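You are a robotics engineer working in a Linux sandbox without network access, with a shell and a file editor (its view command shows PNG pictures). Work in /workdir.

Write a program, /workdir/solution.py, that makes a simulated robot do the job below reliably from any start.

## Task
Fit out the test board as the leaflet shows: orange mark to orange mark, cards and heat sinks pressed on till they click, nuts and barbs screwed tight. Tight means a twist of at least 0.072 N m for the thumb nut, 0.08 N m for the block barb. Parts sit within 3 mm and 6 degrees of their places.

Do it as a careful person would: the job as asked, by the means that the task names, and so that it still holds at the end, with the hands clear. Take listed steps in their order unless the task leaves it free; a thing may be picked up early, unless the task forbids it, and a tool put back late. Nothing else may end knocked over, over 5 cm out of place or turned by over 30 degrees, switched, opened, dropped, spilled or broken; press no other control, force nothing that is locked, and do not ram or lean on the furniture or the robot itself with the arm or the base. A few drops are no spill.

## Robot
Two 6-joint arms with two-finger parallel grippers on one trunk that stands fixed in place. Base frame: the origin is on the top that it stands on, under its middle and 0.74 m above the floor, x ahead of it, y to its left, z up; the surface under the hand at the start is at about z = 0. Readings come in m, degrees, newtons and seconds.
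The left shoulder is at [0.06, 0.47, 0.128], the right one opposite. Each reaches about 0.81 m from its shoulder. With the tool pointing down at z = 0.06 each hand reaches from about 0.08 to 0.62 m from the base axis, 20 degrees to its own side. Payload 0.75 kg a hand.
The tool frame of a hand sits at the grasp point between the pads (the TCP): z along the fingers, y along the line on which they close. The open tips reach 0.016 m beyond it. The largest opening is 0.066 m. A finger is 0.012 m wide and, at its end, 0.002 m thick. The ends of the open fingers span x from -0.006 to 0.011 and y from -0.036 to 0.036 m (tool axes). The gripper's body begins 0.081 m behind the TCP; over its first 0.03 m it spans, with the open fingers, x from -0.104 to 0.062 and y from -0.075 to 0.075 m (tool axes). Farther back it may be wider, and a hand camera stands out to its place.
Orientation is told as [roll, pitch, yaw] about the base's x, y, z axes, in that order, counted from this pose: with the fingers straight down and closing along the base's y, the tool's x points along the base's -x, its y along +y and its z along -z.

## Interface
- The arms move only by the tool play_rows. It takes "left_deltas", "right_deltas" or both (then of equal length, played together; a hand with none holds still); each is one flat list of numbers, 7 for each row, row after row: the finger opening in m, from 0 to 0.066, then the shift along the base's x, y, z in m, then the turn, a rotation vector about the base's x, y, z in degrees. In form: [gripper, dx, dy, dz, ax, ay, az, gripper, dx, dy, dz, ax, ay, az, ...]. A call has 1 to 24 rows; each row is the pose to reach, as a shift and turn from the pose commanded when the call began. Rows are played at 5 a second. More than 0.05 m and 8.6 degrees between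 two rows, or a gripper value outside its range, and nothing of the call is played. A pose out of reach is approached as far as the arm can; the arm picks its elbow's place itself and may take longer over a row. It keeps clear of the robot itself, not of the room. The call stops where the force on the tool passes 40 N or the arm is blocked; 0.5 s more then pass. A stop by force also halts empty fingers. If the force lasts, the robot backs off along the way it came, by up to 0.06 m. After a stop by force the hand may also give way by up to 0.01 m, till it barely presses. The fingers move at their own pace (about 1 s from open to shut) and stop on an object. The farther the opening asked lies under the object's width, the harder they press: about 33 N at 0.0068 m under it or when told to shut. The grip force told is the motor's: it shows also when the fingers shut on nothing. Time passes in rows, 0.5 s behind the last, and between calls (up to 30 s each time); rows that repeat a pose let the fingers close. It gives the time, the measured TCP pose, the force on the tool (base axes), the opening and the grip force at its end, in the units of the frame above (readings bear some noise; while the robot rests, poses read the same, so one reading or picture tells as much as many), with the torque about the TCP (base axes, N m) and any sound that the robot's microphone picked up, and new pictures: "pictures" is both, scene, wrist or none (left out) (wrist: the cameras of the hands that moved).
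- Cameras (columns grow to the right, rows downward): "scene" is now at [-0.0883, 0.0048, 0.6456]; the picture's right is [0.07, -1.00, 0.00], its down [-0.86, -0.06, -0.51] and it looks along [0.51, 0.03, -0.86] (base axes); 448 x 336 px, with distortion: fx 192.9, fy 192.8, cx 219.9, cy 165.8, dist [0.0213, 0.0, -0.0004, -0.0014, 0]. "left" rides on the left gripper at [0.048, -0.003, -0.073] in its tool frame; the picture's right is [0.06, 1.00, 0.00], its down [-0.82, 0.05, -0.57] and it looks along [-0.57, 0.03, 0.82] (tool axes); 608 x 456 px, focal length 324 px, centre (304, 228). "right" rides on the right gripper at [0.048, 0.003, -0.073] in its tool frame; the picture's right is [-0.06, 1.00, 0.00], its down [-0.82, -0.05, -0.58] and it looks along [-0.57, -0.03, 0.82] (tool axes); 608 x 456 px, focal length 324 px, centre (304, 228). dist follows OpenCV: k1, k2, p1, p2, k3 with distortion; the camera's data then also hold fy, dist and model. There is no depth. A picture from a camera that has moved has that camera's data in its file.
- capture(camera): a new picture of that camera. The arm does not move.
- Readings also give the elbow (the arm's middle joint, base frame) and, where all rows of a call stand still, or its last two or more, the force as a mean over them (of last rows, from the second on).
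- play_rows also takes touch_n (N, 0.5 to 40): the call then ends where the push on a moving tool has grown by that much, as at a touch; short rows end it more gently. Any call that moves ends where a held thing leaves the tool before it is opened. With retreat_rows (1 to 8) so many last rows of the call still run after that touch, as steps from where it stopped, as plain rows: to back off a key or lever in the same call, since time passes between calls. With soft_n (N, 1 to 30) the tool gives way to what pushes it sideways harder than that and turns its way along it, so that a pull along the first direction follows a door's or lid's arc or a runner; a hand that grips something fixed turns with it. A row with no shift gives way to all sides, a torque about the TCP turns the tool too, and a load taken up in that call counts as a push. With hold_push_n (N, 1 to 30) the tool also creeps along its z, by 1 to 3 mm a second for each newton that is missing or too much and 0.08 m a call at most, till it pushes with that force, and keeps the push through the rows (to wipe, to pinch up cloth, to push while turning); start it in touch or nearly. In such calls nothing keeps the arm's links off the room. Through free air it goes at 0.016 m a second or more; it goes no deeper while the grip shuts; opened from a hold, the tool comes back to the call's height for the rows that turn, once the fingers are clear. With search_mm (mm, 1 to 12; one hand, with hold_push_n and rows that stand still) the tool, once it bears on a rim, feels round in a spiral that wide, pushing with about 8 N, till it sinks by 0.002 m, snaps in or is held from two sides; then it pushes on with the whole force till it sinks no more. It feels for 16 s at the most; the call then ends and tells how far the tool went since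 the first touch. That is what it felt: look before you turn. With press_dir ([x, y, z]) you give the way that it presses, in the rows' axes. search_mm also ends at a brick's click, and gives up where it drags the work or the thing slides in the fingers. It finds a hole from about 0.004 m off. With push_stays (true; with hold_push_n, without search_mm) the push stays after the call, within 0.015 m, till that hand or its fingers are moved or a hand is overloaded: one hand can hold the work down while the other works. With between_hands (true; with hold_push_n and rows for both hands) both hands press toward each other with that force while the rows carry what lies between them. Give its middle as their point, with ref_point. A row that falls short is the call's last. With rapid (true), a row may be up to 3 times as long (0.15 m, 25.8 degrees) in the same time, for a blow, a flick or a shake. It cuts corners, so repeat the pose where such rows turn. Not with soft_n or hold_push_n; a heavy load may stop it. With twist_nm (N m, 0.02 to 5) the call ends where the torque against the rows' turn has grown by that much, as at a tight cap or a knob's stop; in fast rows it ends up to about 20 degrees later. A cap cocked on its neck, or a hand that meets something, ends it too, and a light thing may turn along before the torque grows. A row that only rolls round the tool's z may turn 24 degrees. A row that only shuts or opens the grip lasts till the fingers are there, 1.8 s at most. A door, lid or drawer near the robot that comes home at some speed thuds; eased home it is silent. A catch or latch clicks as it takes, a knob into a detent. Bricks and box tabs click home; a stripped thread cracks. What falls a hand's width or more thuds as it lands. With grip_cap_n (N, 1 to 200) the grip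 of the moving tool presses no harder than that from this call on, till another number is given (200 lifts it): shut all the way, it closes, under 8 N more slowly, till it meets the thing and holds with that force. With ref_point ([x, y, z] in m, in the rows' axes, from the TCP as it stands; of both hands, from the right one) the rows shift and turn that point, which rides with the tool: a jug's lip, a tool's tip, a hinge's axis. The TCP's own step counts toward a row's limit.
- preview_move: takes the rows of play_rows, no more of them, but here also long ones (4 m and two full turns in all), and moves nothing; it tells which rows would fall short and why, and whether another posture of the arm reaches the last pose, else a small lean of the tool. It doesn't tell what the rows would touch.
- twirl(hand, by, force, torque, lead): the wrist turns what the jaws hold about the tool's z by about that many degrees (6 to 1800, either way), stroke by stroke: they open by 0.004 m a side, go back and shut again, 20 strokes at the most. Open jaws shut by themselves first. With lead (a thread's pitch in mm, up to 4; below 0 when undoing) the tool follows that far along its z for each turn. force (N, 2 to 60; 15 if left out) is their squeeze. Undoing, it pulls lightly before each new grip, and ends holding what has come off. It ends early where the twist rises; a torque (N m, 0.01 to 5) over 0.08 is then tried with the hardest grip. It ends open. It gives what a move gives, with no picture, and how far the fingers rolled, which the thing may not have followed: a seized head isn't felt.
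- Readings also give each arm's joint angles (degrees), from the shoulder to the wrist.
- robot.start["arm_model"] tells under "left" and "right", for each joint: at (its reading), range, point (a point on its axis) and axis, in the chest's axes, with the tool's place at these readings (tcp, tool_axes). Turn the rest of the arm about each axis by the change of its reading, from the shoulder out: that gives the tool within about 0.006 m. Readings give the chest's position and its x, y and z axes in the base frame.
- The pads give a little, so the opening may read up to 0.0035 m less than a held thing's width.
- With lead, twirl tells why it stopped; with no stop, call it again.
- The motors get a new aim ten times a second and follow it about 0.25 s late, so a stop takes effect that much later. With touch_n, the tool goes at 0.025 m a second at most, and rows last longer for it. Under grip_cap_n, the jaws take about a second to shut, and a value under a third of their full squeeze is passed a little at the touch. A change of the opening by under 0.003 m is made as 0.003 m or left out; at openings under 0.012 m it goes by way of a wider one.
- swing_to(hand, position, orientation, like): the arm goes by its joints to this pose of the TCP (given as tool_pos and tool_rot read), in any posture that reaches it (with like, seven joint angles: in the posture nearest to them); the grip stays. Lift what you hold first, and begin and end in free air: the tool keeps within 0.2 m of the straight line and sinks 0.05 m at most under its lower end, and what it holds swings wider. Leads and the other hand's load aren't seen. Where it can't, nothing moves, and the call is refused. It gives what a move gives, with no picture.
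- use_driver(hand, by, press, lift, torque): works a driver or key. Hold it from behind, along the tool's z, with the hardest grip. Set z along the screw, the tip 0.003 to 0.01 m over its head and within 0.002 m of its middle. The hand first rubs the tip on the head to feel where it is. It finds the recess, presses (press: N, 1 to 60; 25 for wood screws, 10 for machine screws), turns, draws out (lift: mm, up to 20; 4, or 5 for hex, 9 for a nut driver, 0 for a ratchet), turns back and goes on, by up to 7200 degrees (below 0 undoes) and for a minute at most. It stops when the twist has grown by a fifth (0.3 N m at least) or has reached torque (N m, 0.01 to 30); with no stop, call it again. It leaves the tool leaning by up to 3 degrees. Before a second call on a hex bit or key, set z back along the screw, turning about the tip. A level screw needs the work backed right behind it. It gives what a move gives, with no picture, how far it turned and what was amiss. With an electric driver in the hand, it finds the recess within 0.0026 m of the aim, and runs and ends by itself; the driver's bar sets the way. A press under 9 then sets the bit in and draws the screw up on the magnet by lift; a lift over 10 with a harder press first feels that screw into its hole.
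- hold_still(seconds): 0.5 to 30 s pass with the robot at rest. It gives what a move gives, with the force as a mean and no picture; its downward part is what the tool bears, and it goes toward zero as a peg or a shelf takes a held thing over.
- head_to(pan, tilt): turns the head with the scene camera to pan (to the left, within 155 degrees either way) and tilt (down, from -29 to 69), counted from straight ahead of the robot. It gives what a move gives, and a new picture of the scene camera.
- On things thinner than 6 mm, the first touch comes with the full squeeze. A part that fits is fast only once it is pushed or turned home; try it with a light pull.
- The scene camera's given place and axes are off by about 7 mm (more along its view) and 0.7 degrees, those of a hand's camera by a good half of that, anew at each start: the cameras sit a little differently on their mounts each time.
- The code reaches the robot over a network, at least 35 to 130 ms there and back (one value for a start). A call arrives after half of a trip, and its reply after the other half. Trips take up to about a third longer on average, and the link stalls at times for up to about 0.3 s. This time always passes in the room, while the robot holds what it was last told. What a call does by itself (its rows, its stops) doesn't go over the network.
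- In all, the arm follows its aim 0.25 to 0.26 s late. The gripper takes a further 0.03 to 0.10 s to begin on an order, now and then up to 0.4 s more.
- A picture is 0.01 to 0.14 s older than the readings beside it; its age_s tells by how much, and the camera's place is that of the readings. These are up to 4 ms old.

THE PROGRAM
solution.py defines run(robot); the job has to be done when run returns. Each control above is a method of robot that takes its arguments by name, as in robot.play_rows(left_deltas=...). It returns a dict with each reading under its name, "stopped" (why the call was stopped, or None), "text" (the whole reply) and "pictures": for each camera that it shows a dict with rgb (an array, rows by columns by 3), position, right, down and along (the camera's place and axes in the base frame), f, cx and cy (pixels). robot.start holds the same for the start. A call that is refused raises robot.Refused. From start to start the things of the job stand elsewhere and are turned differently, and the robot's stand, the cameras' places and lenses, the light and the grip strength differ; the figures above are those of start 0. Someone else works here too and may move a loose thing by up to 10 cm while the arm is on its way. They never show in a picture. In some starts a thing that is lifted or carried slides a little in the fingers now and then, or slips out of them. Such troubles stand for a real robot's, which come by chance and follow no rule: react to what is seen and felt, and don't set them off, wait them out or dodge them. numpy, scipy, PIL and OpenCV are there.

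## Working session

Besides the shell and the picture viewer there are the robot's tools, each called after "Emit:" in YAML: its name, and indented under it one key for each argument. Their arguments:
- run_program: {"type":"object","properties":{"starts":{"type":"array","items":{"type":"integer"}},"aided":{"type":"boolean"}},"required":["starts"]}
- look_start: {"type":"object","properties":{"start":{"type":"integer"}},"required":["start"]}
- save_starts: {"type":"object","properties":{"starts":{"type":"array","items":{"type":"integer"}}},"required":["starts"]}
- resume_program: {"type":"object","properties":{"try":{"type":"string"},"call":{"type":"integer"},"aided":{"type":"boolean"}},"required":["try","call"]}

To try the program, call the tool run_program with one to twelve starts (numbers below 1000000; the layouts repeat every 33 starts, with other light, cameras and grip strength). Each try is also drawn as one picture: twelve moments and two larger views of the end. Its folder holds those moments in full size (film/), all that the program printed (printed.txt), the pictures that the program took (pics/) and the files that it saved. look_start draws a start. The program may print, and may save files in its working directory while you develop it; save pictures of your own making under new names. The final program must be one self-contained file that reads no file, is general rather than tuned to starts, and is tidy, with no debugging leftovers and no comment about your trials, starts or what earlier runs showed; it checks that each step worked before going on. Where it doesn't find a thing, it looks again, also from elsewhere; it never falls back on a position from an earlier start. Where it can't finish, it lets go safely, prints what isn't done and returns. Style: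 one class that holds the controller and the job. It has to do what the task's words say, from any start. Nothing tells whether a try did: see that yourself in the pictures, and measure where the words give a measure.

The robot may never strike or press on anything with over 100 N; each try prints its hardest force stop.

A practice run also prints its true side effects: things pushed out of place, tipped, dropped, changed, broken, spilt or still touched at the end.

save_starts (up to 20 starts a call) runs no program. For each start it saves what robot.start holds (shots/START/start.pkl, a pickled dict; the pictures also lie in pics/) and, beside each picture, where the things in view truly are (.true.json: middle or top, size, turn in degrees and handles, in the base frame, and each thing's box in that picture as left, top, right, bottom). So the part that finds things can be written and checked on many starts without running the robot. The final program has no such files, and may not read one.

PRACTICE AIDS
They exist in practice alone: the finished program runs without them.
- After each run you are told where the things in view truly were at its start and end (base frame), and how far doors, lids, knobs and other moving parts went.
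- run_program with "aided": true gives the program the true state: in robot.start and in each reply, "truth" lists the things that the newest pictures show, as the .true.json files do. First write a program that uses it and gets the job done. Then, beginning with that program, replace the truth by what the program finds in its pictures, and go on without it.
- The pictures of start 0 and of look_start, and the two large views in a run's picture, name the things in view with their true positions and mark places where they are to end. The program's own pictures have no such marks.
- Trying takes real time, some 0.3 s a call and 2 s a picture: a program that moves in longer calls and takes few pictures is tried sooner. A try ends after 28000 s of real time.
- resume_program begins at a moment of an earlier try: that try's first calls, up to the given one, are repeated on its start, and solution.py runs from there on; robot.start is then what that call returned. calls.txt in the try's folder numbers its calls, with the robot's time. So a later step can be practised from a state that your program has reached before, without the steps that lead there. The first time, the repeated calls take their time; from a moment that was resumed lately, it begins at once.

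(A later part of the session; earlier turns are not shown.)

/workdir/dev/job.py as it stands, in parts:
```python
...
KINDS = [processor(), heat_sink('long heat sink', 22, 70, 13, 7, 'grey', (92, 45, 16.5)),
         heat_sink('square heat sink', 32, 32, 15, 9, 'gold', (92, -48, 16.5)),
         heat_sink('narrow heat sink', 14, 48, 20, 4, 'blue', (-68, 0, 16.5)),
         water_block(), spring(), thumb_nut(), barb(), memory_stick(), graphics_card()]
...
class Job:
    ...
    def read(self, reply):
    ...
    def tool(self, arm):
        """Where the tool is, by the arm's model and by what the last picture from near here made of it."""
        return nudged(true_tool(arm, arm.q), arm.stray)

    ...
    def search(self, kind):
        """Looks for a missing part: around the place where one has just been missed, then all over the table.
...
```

```bash
cd /workdir; sed -n 266,330p src/60_robot.py; awk '/===== memory/{f=1} f' runs/031_start94/out.txt | cut -c1-200 | head -150
```

```text
    def park(self, arm):
        """Takes the arm out of the other's way. Tells whether it moved."""
        places = np.array([self.parking(arm, outward) for outward in (25, 15, 5, -5)])
        if np.abs(places - arm.q).max(1).min() < 5 * DEG and self.is_free(arm, arm.q[None], 3)[0]:
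            return False
        for goal in places[self.is_free(arm, places, 3)]:
            way = self.route(arm, goal)
            if way is not None:
                return self.follow(arm, way, 50)
        return False

    # -------------------------------------------------------------------------- pictures and calibration

    def shoot(self, camera):
        picture = self.call('capture', camera=camera)['pictures'][camera]
        pose = facing(picture['along'], picture['down'], 1000 * np.array(picture['position']))
        return Record(rgb=np.ascontiguousarray(picture['rgb'], np.uint8), pose=pose, f=picture['f'],
                      centre=np.array([picture['cx'], picture['cy']]) - 0.5)

    def look(self, arm):
        """A picture of the hand's camera. Where it shows the board, the arm's model learns from it."""
        view = self.shoot(arm.name)
        view.arm, view.width, view.cover = arm, arm.width, self.bodies(self.other(arm))
        view.q = inverse(frame(-np.array(SHOULDERS[arm.name])) @ view.pose @ invert(MOUNTS[arm.name]))
        view.pose, slope = camera_model(arm, view.q)
        spread = np.sqrt(np.diag(slope @ arm.doubt @ slope.T))
        slack = float(np.clip(np.ceil(3 * (length(spread[:2]) + 250 * length(spread[3:]))), 7, 60))
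        pixels, depth = project(view, np.c_[PADS, np.full(len(PADS), BOARD_TOP)])
        seen = ((pixels > 0) & (pixels < view.rgb.shape[1::-1])).all(1) & (depth > 0) & (depth < 380)
        view.fix, guess = None, view.pose
        for _ in range(0 if seen.sum() < 25 else 1 if slack < 12 else 7):
            view.fix = view.fix or locate_by_pads(view, slack)
            view.pose = nudged(guess, slope @ np.linalg.cholesky(arm.doubt) @ self.random.normal(size=23))
        if view.fix:
            arm.sightings.append((view.q, view.fix[0], np.linalg.inv(view.fix[1] + doubt_of(0.15, 0.03))))
            refit_arm(arm)
        self.place_view(view)
        arm.stray = gap(view.tool, true_tool(arm, view.q))
        return view

    def place_view(self, view):
        """Sets where a picture was taken, by the arm's model and by the pads that it shows."""
        view.pose = camera_model(view.arm, view.q)[0]
        if view.fix:
            own, model = np.linalg.inv(view.fix[1]), np.linalg.inv(doubt_of(0.3, 0.06))
            view.pose = nudged(view.pose, np.linalg.solve(own + model, own @ gap(view.fix[0], view.pose)))
        view.tool = view.pose @ invert(mount_frame(view.arm))
        view.blockers = hand_bodies(view.tool, view.width)[:2] + self.bodies(view.arm, view.q)[3:] + view.cover
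        return view

    def set_base(self, base):
        for arm in self.arms:
            shoulder = base @ frame(SHOULDERS[arm.name])
            if arm.sightings:
                arm.errors[10:13] -= gap(shoulder, arm.shoulder)[:3]
            arm.shoulder = shoulder
        self.base = base

    def find_board(self):
        """Sets the world frame roughly, by the green board in the scene camera's picture."""
        for arm in self.arms:
            self.follow(arm, self.arc_way(arm.q, self.parking(arm, 0)), 50)
        for pan in (0, 20, -20):
            self.call('head_to', pan=pan, tilt=58)
            view = self.shoot('scene')
===== memory stick t 1850.7
saved w/at1161.pk 1161 calls 4544 s real 175.3 s cpu, t None
1167 examined 0.62 [0.0 0.0 0.3 | 0.0 0.0 0.0] 0.04 left memory stick at [ -7.7 283.4  21.9] up [0. 0. 1.] true [ -8. 283.  22.] yaw -90.0 tilt 0 1.28
     take memory stick left 0 lean 0 w 6.8 fits True
1170 stand-off [0.1 -0.3 0.9 | -0.0 -0.7 -0.2] 0.54  
1172 arrived [0.5 -0.7 -0.2 | -0.2 -0.0 0.0]  
1172 settled [0.5 -0.7 -0.2 | -0.2 -0.0 0.0]  
1174 closed -0.80 31.30  
1176 grip [-0.5 0.3 -1.0 | 0.3 -0.4 0.1] 0.46 [-0.9 0.3 -0.8 | 0.3 -0.5 0.1] False  
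saved w/at1176.pk 1176 calls 4578 s real 177.1 s cpu, t None
1180   other [-0.0 -0.0 -0.0 | 0.0 0.0 -0.0] 0.99 0.99 0.47 0.47  
1180 grip [0.0 -0.5 -0.0 | 1.4 0.1 0.0] 0.47 [-0.9 -0.2 -0.8 | 1.7 -0.4 0.2] True  
1183   other [0.2 -0.3 -0.3 | 0.0 -0.3 0.5] 0.78 0.85 0.41 0.47  
1183 grip [0.1 0.1 -0.1 | -0.3 0.0 -0.1] 0.47 [-0.8 -0.1 -0.9 | 1.3 -0.4 0.1] True  
1186 aimed [0.4 -1.0 15.6 | 0.3 -0.0 -0.3]  
1187 dipped [0.4 -0.8 9.6 | 0.8 0.2 0.0] [0.3 0.1 4.2]  
1188 lowered [0.6 -1.5 5.4 | 0.3 -0.0 0.0] [-0.9 -0.2 11.7]  
1190   other [-0.0 -0.0 0.0 | -0.0 -0.0 0.0] 0.74 0.74 0.46 0.46  
1190 grip [-0.1 0.3 0.2 | -1.1 -0.2 -0.0] 0.46 [-1.0 0.2 -0.7 | 0.3 -0.6 0.1] True  
1190 lodged 5.18  
1191 press 8 [ 0.   0.2 11.6] -0.20 False  
1192 press 12 [-0.5  1.8 12.7] -0.41 False  
1193 press 16 [-1.1  1.4 14.9] -0.41 False  
1194 press 20 [ 1.5 -2.7 14.9] -0.51 False  
1195 press 24 [ 0.5 -1.6 16.5] -1.49 False  
     1196 play_rows heard: snap  
1196 press 28 [ 0.1 -2.4 15.1] -5.02 True  
1207 verified [0.5 0.6 0.2 | 4.7 -0.5 0.1] 0.68 proud 1.00 memory stick at [  0.5 102.6  35. ] up [0.01 0.08 1.  ] true [  0. 102.  35.] yaw -90.0 tilt 2 
===== memory stick t 1908.5
saved w/at1207.pk 1207 calls 4646 s real 178.8 s cpu, t None
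1211 not found memory stick at [ -6.8 188.4  23.3] up [-0.03  0.1   0.99] true [ -8. 251.  22.] yaw -90.0 tilt 0 0.50
Setback: the memory stick is not where it was.
     search memory stick [ -6.85 188.42  23.26]
1226 examined 0.56 [0.0 0.0 -0.4 | 0.0 0.0 0.0] 0.05 left memory stick at [ -8.1 251.3  22.4] up [-0.01  0.    1.  ] true [ -8. 251.  22.] yaw -90.0 tilt 0 1.14
     take memory stick left 0 lean 0 w 6.8 fits True
1229 stand-off [0.3 0.0 1.1 | -0.0 -1.0 -0.2] 0.54  
1231 arrived [0.6 -1.5 0.7 | -0.4 -0.3 -0.2]  
1232 settled [0.4 0.1 0.4 | 0.1 -0.1 -0.2]  
1234 closed -0.80 32.30  
1236 grip [-0.5 0.2 -0.3 | -0.0 -1.2 0.2] 0.48 [-0.8 0.2 -0.8 | -0.0 -1.3 0.2] False  
saved w/at1236.pk 1236 calls 4720 s real 183.4 s cpu, t None
1240   other [0.0 -0.3 -0.1 | -0.9 0.2 -0.6] 0.93 0.92 0.45 0.45  
1240 grip [0.2 -0.4 -0.2 | 1.3 0.4 -0.0] 0.45 [-0.7 -0.2 -1.0 | 1.3 -0.8 0.2] True  
1243   other [-0.3 1.4 1.9 | -4.2 0.0 -0.2] 0.67 0.61 0.40 0.43  
1243 grip [0.0 1.1 1.4 | -3.4 0.3 -0.2] 0.40 [-0.6 1.0 0.4 | -2.1 -0.6 -0.0] True  
1247 aimed [0.6 -2.0 16.8 | 2.5 0.3 -0.1]  
1248 dipped [0.2 -1.7 10.3 | 3.1 0.6 0.0] [0.2 0.6 2.6]  
1249   spiral [0.5 -0.7 5.4 | 3.8 0.7 0.0] [-0.3  2.1  3.1]  
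1250 lowered [0.4 -0.4 4.4 | 3.2 0.8 0.0] [-0.9  2.2  7.9]  
1252   other [0.3 0.8 0.9 | -2.3 0.6 -0.2] 0.68 0.61 0.40 0.40  
1252 grip [-0.1 0.1 -0.2 | -0.6 -0.3 0.1] 0.40 [-0.7 1.1 0.2 | -2.7 -0.9 0.1] True  
1252 lodged 4.58  
1253 press 8 [ 2.3 -3.  12.6] -0.40 False  
1254 press 12 [ 3.9 -3.  11.4] -0.52 False  
1255 press 16 [ 1.9 -2.  11.8] -0.52 False  
1256 press 20 [ 1.2 -2.7 14.3] -0.92 False  
1257 press 24 [ 2.6 -3.2 17.9] -1.72 False  
     1258 play_rows heard: snap  
1258 press 28 [ 1.9 -3.7 16.1] -5.19 True  
1269 verified [0.1 0.8 0.1 | 4.0 1.3 0.1] 0.71 proud 1.81 memory stick at [ 0.1 78.8 34.9] up [-0.02  0.07  1.  ] true [  0. 102.  35.] yaw -90.0 tilt 2 
===== memory stick t 1991.5
saved w/at1269.pk 1269 calls 4801 s real 185.4 s cpu, t None
1273 examined 0.63 [0.0 0.0 -0.1 | 0.0 0.0 0.0] 7.91 left memory stick at [ -8.5 219.1  21.9] up [-0. -0.  1.] true [ -8. 219.  22.] yaw 90.0 tilt 0 1.19
     take memory stick left 35 lean 25 w 6.8 fits False
1276 stand-off [0.3 -0.5 0.3 | 0.1 0.2 0.7] 0.50  
1278 arrived [0.5 -0.3 0.2 | 0.1 -0.1 0.0]  
1278 settled [0.5 -0.3 0.2 | 0.1 -0.1 0.0]  
1280 closed -0.80 31.90  
1282 grip [0.4 -0.1 -0.1 | 1.2 0.8 0.6] 0.51 [-0.0 -0.1 -0.4 | 1.2 0.7 0.6] False  
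     hand over from left
1286   other [2.0 -2.4 -1.1 | 4.0 0.4 0.6] 1.03 1.24 0.42 0.51  
1286 grip [-0.4 0.4 0.2 | -0.6 -0.9 -0.2] 0.51 [-0.4 0.3 -0.3 | 0.6 -0.2 0.4] True  
     take memory stick right 29 lean 13 w 6.8 fits True
1289 stand-off [0.1 0.2 0.3 | -0.0 -0.2 0.3] 0.46  
1291 arrived [2.2 0.4 1.4 | 0.2 0.0 -0.1]  
1294 settled [-0.2 0.7 0.3 | -0.5 0.1 0.2]  
1296 closed -0.80 32.00  
1301 grip [0.4 0.0 -0.8 | -0.5 0.4 0.3] 0.44 [0.0 0.0 -0.9 | -0.5 0.9 0.3] False  
saved w/at1301.pk 1301 calls 4919 s real 190.8 s cpu, t None
1307   other [-0.5 0.7 0.8 | -1.0 0.7 -0.2] 1.29 1.17 0.47 0.51  
1307 grip [-0.9 0.8 1.1 | -1.8 0.2 0.5] 0.47 [-0.9 0.8 0.2 | -2.3 1.2 0.8] True  
1310   other [0.1 0.2 0.2 | 1.3 -0.6 -1.0] 1.08 1.01 0.45 0.43  
1310 grip [0.3 -0.4 -0.1 | 2.0 -0.6 -0.8] 0.45 [-0.6 0.5 0.0 | -0.3 0.6 0.0] True  
1313 aimed [0.4 -0.2 15.7 | 0.7 0.3 0.2]  
1314 dipped [-0.2 -1.2 10.3 | -0.0 0.7 0.1] [-1.9 -2.3  1. ]  
1315   spiral [0.2 -1.7 7.8 | -0.4 0.9 -0.1] [ 0.7 -0.4  1.5]  
1316 lowered [0.4 -1.3 6.0 | -0.4 1.0 -0.2] [ 1.6 -2.4  6.1]  
1318   other [-1.1 0.3 -2.6 | -1.8 4.5 0.5] 0.89 0.90 0.26 0.38  
1318 grip [0.1 -0.2 -0.2 | 0.3 -0.0 -0.3] 0.38 [-0.4 0.2 -0.1 | 0.0 0.6 -0.3] True  
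1318 lodged 5.73  
1319 press 8 [3.5 1.9 6.9] -0.20 False  
1320 press 12 [1.  1.3 9.1] -0.80 False  
1321 press 16 [ 4.2  3.1 12.1] -1.08 False  
1322 press 20 [ 1.9  1.8 13.4] -1.66 False  
1323 press 24 [ 2.7  2.1 15.8] -2.15 False  
1324 press 28 [ 3.2  2.5 15.9] -3.09 False  
1325 press 32 [-0.3  0.4 20.1] -3.96 False  
1326 press 36 [ 2.1  0.8 21.8] -4.06 False  
1327 press 40 [ 2.1  0.9 23.1] -4.89 False  
1338 verified [0.7 -0.2 1.8 | 0.1 2.1 -0.1] 0.68 proud 4.29 memory stick at [  0.7 -78.2  36.6] up [-0.04  0.    1.  ] true [  0. -78.  36.] yaw -90.0 tilt 2 
1344 press 8 [-0.2  0.2  9.3] -0.00 False  
1345 press 12 [ 0.8  1.3 11.3] -0.01 False  
     1346 play_rows heard: snap  
1346 press 16 [ 2.8  2.5 13.9] -0.89 True  
1353 verified [0.1 0.1 0.8 | -0.8 2.4 0.0] 0.63 proud 3.55 memory stick at [  0.1 -77.9  35.6] up [-0.04 -0.01  1.  ] true [  0. -78.  36.] yaw -90.0 tilt 1 
1362 press 8 [ 3.7  4.8 12.4] -0.26 False  
1363 press 12 [ 3.5  2.6 13.3] -0.78 False  
1364 press 16 [ 3.1  2.2 15.6] -0.90 False  
1365 press 20 [ 3.9  2.1 17. ] -1.20 False  
1366 press 24 [ 0.2 -1.4 17.9] -1.31 False  
1367 press 28 [ 1.2  0.7 21.1] -1.41 False  
1368 press 32 [ 1.7 -0.3 22.1] -1.70 False  
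1369 press 36 [ 4.1  1.4 25.5] -1.80 False  
1370 press 40 [ 2.4  0.6 28.9] -1.60 False  
1371 press 44 [ 3.5  0.5 31.3] -1.70 False  
1372 press 48 [-1.1 -1.5 29.8] -1.86 False  
1373 press 52 [ 0.6 -3.3 34.2] -2.91 False  
1380 verified [0.9 -1.2 -0.9 | 2.9 -0.1 0.1] 0.48 proud -0.62 memory stick at [  0.9 -79.2  33.9] up [0.   0.05 1.  ] true [  0. -82.  34.] yaw -90.0 tilt 14 
===== memory stick t 2134.4
saved w/at1380.pk 1380 calls 5133 s real 193.5 s cpu, t None
1385 examined 0.56 [0.0 0.0 -0.8 | 0.0 0.0 0.0] 13.73 left memory stick at [ -8.3 186.9  22.2] up [-0.  0.  1.] true [  0. 102.  35.] yaw -90.0 tilt 2 1.11
     take memory stick left 1 lean 0 w 6.8 fits True
1388 stand-off [0.2 -0.1 1.0 | 0.0 1.1 -0.4] 0.52  
1390 arrived [0.9 -0.5 0.4 | -0.0 0.0 0.2]  
1391 settled [0.5 -0.6 0.4 | -0.0 0.0 0.2]  
1393 closed -1.00 32.20  
1395 grip [0.5 -0.2 -0.1 | -0.4 -0.6 -0.3] 0.49 [1.0 -0.2 -0.5 | -0.4 -0.6 -0.3] False  
     hand over from left
1400   other [0.1 0.3 -0.1 | 0.2 0.1 0.5] 1.31 1.21 0.51 0.51  
1400 grip [-0.3 -0.1 0.4 | 2.1 0.8 0.4] 0.51 [0.7 -0.3 -0.1 | 1.7 0.2 0.1] True  
     take memory stick right 57 lean 37 w 36 fits False
1403 stand-off [-0.1 0.9 -0.7 | -0.0 -0.2 -0.1] 0.56  
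1405 arrived [0.5 1.3 0.5 | -0.1 0.2 0.1]  
1406 settled [0.6 0.8 0.2 | -0.3 0.2 0.1]  
1408 closed -1.20 32.10  
1413 grip [-0.3 0.2 1.2 | 0.4 -0.9 0.1] 0.54 [-0.2 0.2 1.1 | 0.4 -0.9 0.1] False  
     hand over from right
1419   other [-0.1 -0.1 0.7 | 3.4 -0.2 0.1] 1.22 1.22 0.46 0.48  
1419 grip [0.5 -0.1 -1.6 | 0.2 1.2 -0.2] 0.48 [0.3 0.1 -0.5 | 0.7 0.3 -0.1] True  
     hand over from right
1424   other [0.2 -0.0 -0.0 | 0.0 -0.0 0.0] 1.28 1.28 0.49 0.49  
1424 grip [0.0 -0.0 -0.0 | 0.3 0.0 -0.0] 0.49 [0.3 0.0 -0.6 | 0.9 0.3 -0.2] True  
     hand over from right
1429   other [0.0 -0.0 -0.0 | 0.1 -0.0 -0.0] 1.23 1.22 0.44 0.43  
1429 grip [-0.0 -0.0 -0.2 | 0.1 -0.1 0.0] 0.43 [0.3 0.0 -0.7 | 1.0 0.3 -0.1] True  
     take memory stick left 51 lean 84 w 6.8 fits False
1432 stand-off [-0.0 0.8 0.0 | 0.1 -0.2 -0.4] 0.59  
1434 arrived [-0.2 0.3 1.1 | -0.4 -0.0 0.0]  
1436 settled [-0.4 0.6 -0.2 | -0.1 -0.2 -0.1]  
1438 closed -1.00 32.20  
```

```bash
cd /workdir; cat > /tmp/p1.py <<'EOF'
import re,glob
for d in sorted(glob.glob('/workdir/runs/03[01]_*')):
    kind=None; out=[]; L=open(d+'/out.txt').read().split('\n'); seq=[]; take=None; lodged=None; sq=[]
    def flush():
        global seq
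        if seq and kind in('memory stick','graphics card'):
            out.append('%s%s[%s]F%.0f d%.1f%s'%('T' if top else 'H', '' if top else lodged, take if not top else '',max(s[0] for s in seq),seq[-1][1],'*' if seq[-1][2] else ''))
        seq=[]
    top=False
    for l in L:
        m=re.match(r'===== (.*) t ',l)
        if m: flush(); kind=m.group(1); out.append('|') if kind in('memory stick','graphics card') else None
        m=re.search(r'take (.*) (left|right) (\d+|IMPRO)',l)
        if m: take=m.group(3)
        m=re.search(r'closed \S+ (\S+)',l)
        if m and kind!='processor': sq.append(float(m.group(1)))
        m=re.search(r'lodged (\S+)',l)
        if m: flush(); lodged=m.group(1); top=False
        m=re.search(r'press \d+ \[(.*)\] (\S+) (True|False)',l)
        if m: seq.append((float(m.group(1).split()[2]),float(m.group(2)),m.group(3)=='True'))
        m=re.search(r'verified \[(.*?)\].*proud (\S+)',l)
        if m:
            flush(); top=True
            if kind in('memory stick','graphics card'): out.append('(p%s r%s)'%(m.group(2),m.group(1).split('|')[1].split()[0]))
    import numpy as np
    print(d[-11:],'squeeze %.0f-%.0f'%tuple(np.percentile(sq,[10,90])) if sq else '',' '.join(out).replace('| ','\n     '))
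EOF
dev/py /tmp/p1.py; cd dev; ./py -c "
from tools import *
k=KINDS[8]
for i,g in enumerate(k.grasps):
    if g.fits: print(i,round(g.tool[0,3]+g.tool[0,2]*12),round(np.degrees(np.arcsin(g.tool[0,2]))),end=' | ')
"
```

```text
030_start75 squeeze 30-31 
     H5.16[0]F25 d-0.9 (p5.55 r-0.1) T[]F17 d-5.1* (p0.33 r-3.3) 
     H5.12[0]F20 d-6.1* (p0.26 r2.7) 
     H5.25[7]F20 d-6.1* (p-0.05 r-0.9) 
     H5.77[7]F19 d-6.1* (p0.12 r-0.0) 
     (p5.90 r0.4) T[]F35 d-3.8 (p1.35 r-0.4)
030_start76 squeeze 33-33 
     H5.72[1]F18 d-5.1* (p-0.13 r1.4) 
     H4.26[0]F19 d-5.1* (p0.58 r1.5) 
     H4.74[0]F16 d-4.7* (p0.86 r5.1) 
     H4.60[0]F18 d-4.1* (p2.66 r3.6) 
     H2.16[8]F10 d-1.8* (p1.62 r-0.2)
031_start69 squeeze 32-32 
     H4.80[0]F19 d-5.4* (p0.16 r1.7) 
     H4.45[1]F20 d-6.3* (p-0.21 r0.4) 
     H5.02[0]F17 d-4.6* (p3.90 r4.5) T[]F34 d-1.6 (p1.70 r5.8) 
     H7.84[1]F18 d-8.4* (p0.84 r5.6) 
     H2.22[5]F7 d-1.8* (p5.09 r-0.7) T[]F34 d-0.9 (p5.02 r-0.7) T[]F37 d-0.4 (p2.82 r-0.3)
031_start83 squeeze 33-33 
     H4.98[0]F16 d-4.5* (p0.84 r0.5) 
     H5.31[1]F20 d-5.9* (p0.34 r2.3) 
     H7.68[1]F20 d-8.2* (p0.58 r1.0) 
     H7.12[7]F20 d-6.7* (p1.07 r0.7) 
     H2.14[8]F9 d-1.1* (p3.72 r0.3) T[]F38 d0.1 (p0.66 r-0.1)
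031_start84 squeeze 32-33 
     H5.34[0]F18 d-5.7* (p0.87 r3.0) 
     H3.96[0]F18 d-5.3* (p0.07 r-1.1) 
     H4.82[0]F16 d-4.4* (p0.87 r1.6) 
     H4.84[1]F16 d-4.6* (p0.02 r1.5) 
     (p1.74 r-0.2)
031_start86 squeeze 33-33 
     H5.49[0]F16 d-5.5* (p1.59 r1.0) 
     H4.65[0]F16 d-4.2* (p2.28 r4.7) 
     H5.40[1]F18 d-4.4* (p0.86 r0.6) 
     H6.05[7]F21 d-5.6* (p0.50 r0.6) 
     H2.33[8]F10 d-1.6* (p0.75 r-0.1)
031_start87 squeeze 33-33 
     H5.05[0]F19 d-5.5* (p0.36 r0.9) 
     H4.58[0]F20 d-5.7* (p-0.02 r0.6) 
     H6.04[1]F15 d-6.2* (p0.52 r0.6) 
     H6.44[7]F23 d-2.4 (p3.45 r1.6) H6.03[0]F16 d-5.4* (p1.45 r-0.1) 
     H5.34[6]F12 d-4.2* (p1.39 r-0.2)
031_start88 squeeze 33-33 
     H5.60[0]F18 d-4.1* (p2.25 r0.8) 
     H5.57[0]F22 d-5.6* (p0.41 r1.1) 
     H6.79[0]F21 d-6.5* (p0.94 r6.7) 
     H6.04[1]F21 d-5.5* (p0.14 r1.2) 
     H2.44[8]F7 d-1.6* (p6.87 r1.0) H-0.11[0]F23 d-0.7 (p8.58 r1.7) T[]F1 d-14.3 (p0.86 r-1.3) T[]F2 d-19.2 (p4.80 r0.7) T[]F2 d-13.1 (p4.03 r1.3) H2.32[1]F6 d-0.8* (p3.58 r-0.0) T[]F35 d-0.0 (p2.49 r1.1)
031_start90 squeeze 33-33 
     H5.64[1]F19 d-4.6* (p-0.08 r-0.3) 
     H4.63[0]F19 d-4.4* (p1.63 r3.3) 
     H5.73[0]F17 d-3.5* (p1.31 r-0.1) 
     H6.06[1]F16 d-4.0* (p0.75 r0.9) |
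031_start92 squeeze 33-33 
     H4.51[0]F15 d-4.2* (p0.69 r1.8) 
     H3.74[0]F22 d-4.3* (p0.17 r-1.8) 
     H3.68[0]F19 d-3.2* (p2.35 r-3.5) 
     H4.47[3]F17 d-4.6* (p-0.05 r1.3) 
     (p2.34 r0.4)
031_start93 squeeze 31-31 
     H5.50[0]F18 d-5.4* (p1.52 r2.0) 
     H5.35[0]F17 d-4.3* (p2.72 r2.7) 
     H5.42[0]F25 d-2.1 (p5.07 r-0.7) T[]F34 d-0.5 (p9.71 r-3.3) T[]F2 d-15.6 (p9.41 r0.2) T[]F2 d-15.1 (p4.20 r-3.3) H5.76[28]F23 d-0.7 (p7.03 r0.6) T[]F16 d-5.3* (p0.14 r-5.1) |
031_start94 squeeze 32-32 
     H5.18[0]F16 d-5.0* (p1.00 r4.7) 
     H4.58[0]F18 d-5.2* (p1.81 r4.0) 
     H5.73[29]F23 d-4.9 (p4.29 r0.1) T[]F14 d-0.9* (p3.55 r-0.8) T[]F34 d-2.9 (p-0.62 r2.9) 
     H5.71[1]F17 d-4.3* (p1.21 r-0.4) 
     (p-1.89 r-0.0)
031_start96 squeeze 33-34 
     H5.56[0]F18 d-5.5* (p1.64 r0.9) 
     H5.67[0]F16 d-5.3* (p0.85 r3.8) 
     H5.33[5]F17 d-5.3* (p0.02 r0.5) 
     H1.47[6]F23 d-3.7 (p3.37 r-0.1) T[]F2 d-17.5 (p15.92 r1.9) (p4.83 r2.2) T[]F1 d-16.2 (p3.75 r0.2) T[]F2 d-18.3 (p8.88 r-0.4) 
     (p3.18 r-0.2)
031_start97  
0 3 0 | 1 -3 0 | 2 4 30 | 3 -1 30 | 4 2 -15 | 5 -4 -15 | 6 4 15 | 7 -2 15 | 8 1 -30 | 9 -4 -30 | 10 -17 0 | 11 -23 0 | 12 -16 30 | 13 -21 30 | 14 -18 -15 | 15 -24 -15 | 16 -16 15 | 17 -22 15 | 18 -19 -30 | 19 -24 -30 | 20 23 0 | 21 17 0 | 22 24 30 | 23 19 30 | 24 22 -15 | 25 16 -15 | 26 24 15 | 27 18 15 | 28 21 -30 | 29 16 -30 | 
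```

```bash
cd /workdir/dev; cat /tmp/t1.py; ./py /tmp/t1.py 2>&1 | cut -c1-260 | tail -30
```

```text
from tools import *
for d in sorted(glob.glob('/workdir/runs/03[01]_*')):
    if not os.path.exists(d+'/state.pkl'): continue
    st=pickle.load(open(d+'/state.pkl','rb')); sh=np.r_[np.round((st['base'][:2,3]-(-303,-25))/50)*50+(-303,-25),0]
    H={}
    for f in sorted(glob.glob(d+'/w/*.pkl'),key=lambda f:int(os.path.basename(f)[:-4])):
        m=pickle.load(open(f,'rb'))
        for x in m['truth']:
            c=np.array(x['centre'])*1000+sh
            if x['name']=='memory stick' and abs(c[1])<112 and c[2]<37.5 and abs(c[0])<5:
                key=min((78,102,-78,-102),key=lambda y:abs(y-c[1]))
            elif x['name']=='graphics card' and abs(c[1]-10)<6 and c[2]<51 and abs(c[0]-126)<12: key='G'
            else: continue
            h=H.setdefault(key,[]); e=(x.get('tilt'),round(c[1] if key!='G' else c[0]),round(c[2]))
            if not h or h[-1][1]!=e: h.append((m['n'],e))
    print(os.path.basename(d)); 
    for k,h in H.items(): print('   ',k,' '.join('%d:%s/%s/%s'%(n,*e) for n,e in h))
    78 1221:1/78/35
    -78 1345:1/-78/35
    -102 1473:2/-103/36
031_start88
    78 1259:1/78/36
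    102 1309:1/102/35
    -78 1352:3/-79/35
    -102 1495:2/-103/35
031_start90
    102 1361:1/102/35 1549:8/104/35
    -78 1404:1/-78/35
031_start92
    78 1396:1/78/35
    102 1532:2/103/36
    -102 1613:1/-102/35
    -78 1613:2/-77/35
    G 1623:1/127/49
031_start93
    102 1498:1/102/35
    78 1546:2/78/35
    -78 1950:3/-77/35
031_start94
    102 1205:2/102/35
    78 1267:1/78/35
    -78 1338:2/-78/36 1353:1/-78/36 1380:14/-82/34 1538:11/-81/34
    -102 1557:1/-102/35
031_start96
    -102 1395:12/-97/36
    -78 1412:15/-90/32
031_start97
```

```bash
cd /workdir; awk '/===== memory/{f=1} f' runs/031_start90/out.txt | grep -vE "^ *[0-9]+ +(other|spiral|stand-off|arrived|settled|closed|press)" | cut -c1-190 | head -90
```

```text
===== memory stick t 2223.8
saved w/at1272.pk 1272 calls 5120 s real 159.8 s cpu, t None
1277 examined 0.58 [0.0 0.0 -0.4 | 0.0 0.0 0.0] 0.01 left memory stick at [ -7.8 187.1  22.2] up [-0. -0.  1.] true [ -8. 219.  22.] yaw 90.0 tilt 0 1.16
     take memory stick left 1 lean 0 w 6.8 fits True
1287 grip [0.7 -0.3 -0.8 | -0.3 -1.1 -0.0] 0.49 [0.4 -0.3 -0.8 | -0.3 -1.5 -0.0] False  
saved w/at1287.pk 1287 calls 5167 s real 161.5 s cpu, t None
1292 grip [0.3 -0.1 -0.3 | 1.2 0.6 -0.4] 0.51 [0.7 -0.4 -1.1 | 1.0 -0.9 -0.4] True  
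1295 grip [-0.0 0.2 0.0 | -0.9 0.0 0.2] 0.46 [0.7 -0.2 -1.1 | 0.0 -0.8 -0.2] True  
1296 aimed [0.2 -0.5 16.7 | -0.5 0.1 -0.2]  
1297 dipped [1.2 0.7 9.6 | 0.2 0.5 0.3] [-0.5  1.4  5.2]  
1298 lowered [1.0 -0.5 5.8 | -0.1 0.3 0.3] [-1.   2.4 12.4]  
1300 grip [-0.1 0.1 0.1 | -0.7 -0.4 0.1] 0.45 [0.5 -0.0 -0.9 | -0.7 -1.3 -0.1] True  
1300 lodged 5.64  
     1306 play_rows heard: snap  
1317 verified [0.2 -0.3 -0.3 | -0.3 0.2 -0.1] 0.70 proud -0.08 memory stick at [ 0.2 77.7 34.5] up [-0.   -0.01  1.  ] true [ -8. 283.  22.] yaw -90.0 tilt 0 
===== memory stick t 2293.0
saved w/at1317.pk 1317 calls 5259 s real 163.3 s cpu, t None
1321 examined 0.58 [0.0 0.0 -0.2 | 0.0 0.0 0.0] 0.01 left memory stick at [ -7.7 283.1  22. ] up [0. 0. 1.] true [ -8. 283.  22.] yaw -90.0 tilt 0 1.12
     take memory stick left 0 lean 0 w 6.8 fits True
1330 grip [-0.0 -0.3 -0.4 | 0.3 -1.5 -0.3] 0.47 [-0.3 -0.3 -0.7 | 0.3 -1.5 -0.3] False  
saved w/at1330.pk 1330 calls 5297 s real 164.8 s cpu, t None
1334 grip [1.8 1.0 0.2 | -1.7 1.4 0.4] 0.47 [1.6 0.7 -0.4 | -1.4 -0.1 0.1] True  
1337 grip [-1.1 0.0 0.4 | 0.0 0.1 -0.0] 0.48 [0.5 0.7 -0.0 | -1.4 0.0 0.1] True  
1340 aimed [0.8 -1.0 16.7 | 0.1 0.0 0.1]  
1341 dipped [0.3 0.4 8.8 | 1.1 0.7 0.2] [0.2 2.2 2.2]  
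1342 lowered [0.2 -0.2 4.8 | 0.8 0.5 0.2] [-0.9  2.3 12.9]  
1344 grip [-0.0 -0.3 -0.2 | 0.8 0.0 -0.1] 0.44 [0.4 0.4 -0.2 | -0.5 0.1 0.0] True  
1344 lodged 4.63  
     1352 play_rows heard: snap  
1363 verified [0.6 1.6 1.0 | 3.3 0.3 0.3] 0.70 proud 1.63 memory stick at [  0.6 103.6  35.8] up [-0.01  0.06  1.  ] true [  0. 102.  35.] yaw -90.0 tilt 1 
===== memory stick t 2363.2
saved w/at1363.pk 1363 calls 5406 s real 166.8 s cpu, t None
1367 examined 0.63 [0.0 0.0 0.0 | 0.0 0.0 0.0] 0.09 left memory stick at [ -7.6 251.1  22.1] up [-0.  0.  1.] true [ -8. 251.  22.] yaw -90.0 tilt 0 1.27
     take memory stick left 0 lean 0 w 6.8 fits True
1376 grip [-0.1 -0.2 0.1 | 0.1 -1.8 -0.2] 0.50 [0.0 -0.2 0.1 | 0.1 -1.9 -0.2] False  
saved w/at1376.pk 1376 calls 5445 s real 168.4 s cpu, t None
1380 grip [1.4 -0.1 -1.6 | 0.2 1.5 -0.0] 0.49 [1.4 -0.3 -1.5 | 0.2 -0.4 -0.2] True  
1383 grip [0.2 -0.0 -0.3 | 0.4 0.3 0.1] 0.50 [1.6 -0.4 -1.9 | 0.6 -0.1 -0.1] True  
1385 aimed [-0.1 -0.2 16.7 | -0.1 0.3 -0.1]  
1386 dipped [-0.3 -0.6 10.6 | 0.2 0.6 -0.0] [0.4 1.4 2.4]  
1388 lowered [-0.4 -1.9 5.7 | -0.1 0.6 0.1] [ 1.  -1.1 13.1]  
1390 grip [-0.0 -0.1 0.0 | 0.2 -0.1 0.1] 0.46 [1.6 -0.4 -1.8 | 0.8 -0.2 -0.1] True  
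1390 lodged 5.73  
     1395 play_rows heard: snap  
1406 verified [0.5 0.1 0.7 | -0.1 0.5 0.2] 0.73 proud 1.31 memory stick at [  0.5 -77.9  35.5] up [-0.01 -0.    1.  ] true [  0. 102.  35.] yaw -90.0 tilt 1 
===== memory stick t 2428.2
saved w/at1406.pk 1406 calls 5542 s real 170.2 s cpu, t None
1410 examined 0.62 [0.0 0.0 -0.3 | 0.0 0.0 0.0] 0.14 left memory stick at [ -8.2 219.   21.9] up [ 0. -0.  1.] true [  0. 102.  35.] yaw -90.0 tilt 1 1.23
     take memory stick left 1 lean 0 w 6.8 fits True
1419 grip [0.3 -0.2 -1.1 | -0.4 -1.6 -0.3] 0.52 [0.5 -0.2 -1.1 | -0.4 -1.4 -0.3] False  
saved w/at1419.pk 1419 calls 5579 s real 171.5 s cpu, t None
1424 grip [0.4 0.0 -0.6 | -0.1 0.9 0.0] 0.48 [0.9 -0.2 -1.7 | -0.5 -0.5 -0.2] True  
1427 grip [0.3 0.3 -0.3 | -1.0 0.5 0.0] 0.49 [1.2 0.1 -2.0 | -1.5 -0.0 -0.2] True  
1431 aimed [0.7 -0.5 15.8 | -0.7 -0.6 -0.1]  
1432 dipped [1.1 0.4 10.5 | -0.2 -0.4 0.1] [-1.4  5.   1.6]  
1434 lowered [1.5 -0.2 6.5 | -0.1 -0.3 0.4] [ 0.4 -0.4 12. ]  
1436 grip [-0.3 0.0 0.4 | 0.6 -0.4 -0.2] 0.46 [0.9 0.1 -1.6 | -0.9 -0.5 -0.4] True  
1436 lodged 6.06  
     1440 play_rows heard: snap  
1451 verified [0.1 -0.4 0.5 | 0.9 -0.2 0.1] 0.64 proud 0.75 memory stick at [   0.1 -102.4   35.3] up [0.   0.02 1.  ] true [  0. 102.  35.] yaw -90.0 tilt 1 
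===== graphics card t 2498.1
saved w/at1451.pk 1451 calls 5665 s real 173.1 s cpu, t None
1455 examined 0.63 [0.0 0.0 0.6 | 0.0 0.0 0.0] inf left graphics card at [-258.9  205.4    8.5] up [ 1.  0. -0.]  1.00
1455 shove inf 128 0  
Setback: no grasp gets the graphics card fitted.
1461 examined 0.62 [0.0 0.0 -0.2 | 0.0 0.0 0.0] inf left graphics card at [-259.3  205.9    9. ] up [ 1.    0.01 -0.01]  1.00
1461 shove inf 126 0  
Setback: no grasp gets the graphics card fitted.
1467 examined 0.63 [0.0 0.0 -0.1 | 0.0 0.0 0.0] inf left graphics card at [-259.2  205.7    8.8] up [ 1.    0.01 -0.01]  1.01
1467 shove inf 127 0  
Setback: no grasp gets the graphics card fitted.
1473 examined 0.68 [0.0 0.0 0.7 | 0.0 0.0 0.0] inf left graphics card at [-258.9  205.4    8.4] up [ 1. -0.  0.]  1.06
1473 shove inf 127 0  
Setback: no grasp gets the graphics card fitted.
1479 examined 0.69 [0.0 0.0 0.6 | 0.0 0.0 0.0] inf left graphics card at [-259.1  205.6    8.4] up [ 1.  0. -0.]  1.18
1479 shove inf 127 0  
Setback: no grasp gets the graphics card fitted.
1485 examined 0.67 [0.0 0.0 0.3 | 0.0 0.0 0.0] inf left graphics card at [-258.9  205.5    8.5] up [ 1. -0. -0.]  1.07
1485 shove inf 127 0  
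Setback: no grasp gets the graphics card fitted.
1491 examined 0.70 [0.0 0.0 0.6 | 0.0 0.0 0.0] 23.81 left graphics card at [-259.2  205.6    8.5] up [ 1.  0. -0.]  1.11
     take graphics card left IMPROVISED skew 36 span 42 lean 46 w 50.0 fits False
Setback: the graphics card has slipped out.
1509 not found graphics card at [-223.   184.4   24. ] up [ 0.96  0.11 -0.28]  0.52
Setback: the graphics card is not where it was.
     search graphics card [-223.05  184.39   24.03]
1524 examined 0.62 [0.0 0.0 0.1 | 0.0 0.0 0.0] 25.58 left graphics card at [-273.5  218.2    8.9] up [ 1.    0.   -0.01]  0.98
     take graphics card left IMPROVISED skew 36 span 38 lean 43 w 50.0 fits False
Setback: the graphics card has slipped out.
     hand over from left
```

```bash
cd /workdir; awk '/^1524 examined/{f=1} f' runs/031_start90/out.txt | cut -c1-220 | head -50
```

```text
1524 examined 0.62 [0.0 0.0 0.1 | 0.0 0.0 0.0] 25.58 left graphics card at [-273.5  218.2    8.9] up [ 1.    0.   -0.01]  0.98
     take graphics card left IMPROVISED skew 36 span 38 lean 43 w 50.0 fits False
1527 stand-off [-0.0 0.3 0.0 | 0.1 -0.6 -0.0] 0.68  
1529 arrived [-2.2 -1.1 -1.0 | -0.4 -0.3 -0.5]  
1535 settled [-1.8 0.3 -1.0 | 0.0 -0.1 -0.9]  
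1537 closed -32.70 33.00  
Setback: the graphics card has slipped out.
     hand over from left
     1542 play_rows stopped in row 10 (left hand): the held thing left the tool; the commanded pose is now the measured one | stopped: stopped in row 10 (left hand): the held thing left the tool; the commanded pose is no
Setback: stopped in row 10 (left hand): the held thing left the tool; the commanded pose is now the measured one.
     hand over from left
1550   other [-2.7 8.3 1.2 | -12.6 3.3 9.1] 0.38 0.12 0.18 0.11  
1550 grip [-3.4 8.6 0.8 | -12.0 3.7 10.0] 0.18 [-3.2 8.6 2.1 | -12.0 4.1 9.9] True  
     hand over from left
1555   other [2.9 -7.6 9.7 | 7.9 -8.4 -9.2] 0.55 0.33 0.27 0.18  
1555 grip [1.2 -8.2 10.4 | 9.2 -7.8 -11.6] 0.27 [-2.0 0.5 12.5 | -3.0 -3.2 -2.1] True  
     take graphics card right 18 lean 55 w 16.5 fits True
1558 stand-off [-0.0 -0.4 -0.1 | -0.0 -0.3 0.2] 0.28  
1560 arrived [-0.5 0.8 1.9 | 0.3 -0.0 0.2]  
1561 settled [-0.1 -0.4 0.2 | -0.2 -0.3 0.2]  
1563 closed -16.50 25.70  
Setback: the fingers missed the graphics card.
     hand over from left
Setback: no clear way for the left arm.
     hand over from left
Setback: no clear way for the left arm.
     hand over from left
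Setback: no clear way for the left arm.
     hand over from left
Setback: no clear way for the left arm.
     hand over from left
Setback: no clear way for the left arm.
GAVE UP the graphics card does not get fitted
Setback: no clear way for the left arm.
Setback: no clear way for the left arm.
Setback: no clear way for the left arm.
Setback: no clear way for the left arm.
Setback: no clear way for the left arm.
Setback: no clear way for the left arm.
LEFT [('graphics card', 1)]
saved state.pkl 1588 calls 6229 s real 304.2 s cpu, t 2822.8
```

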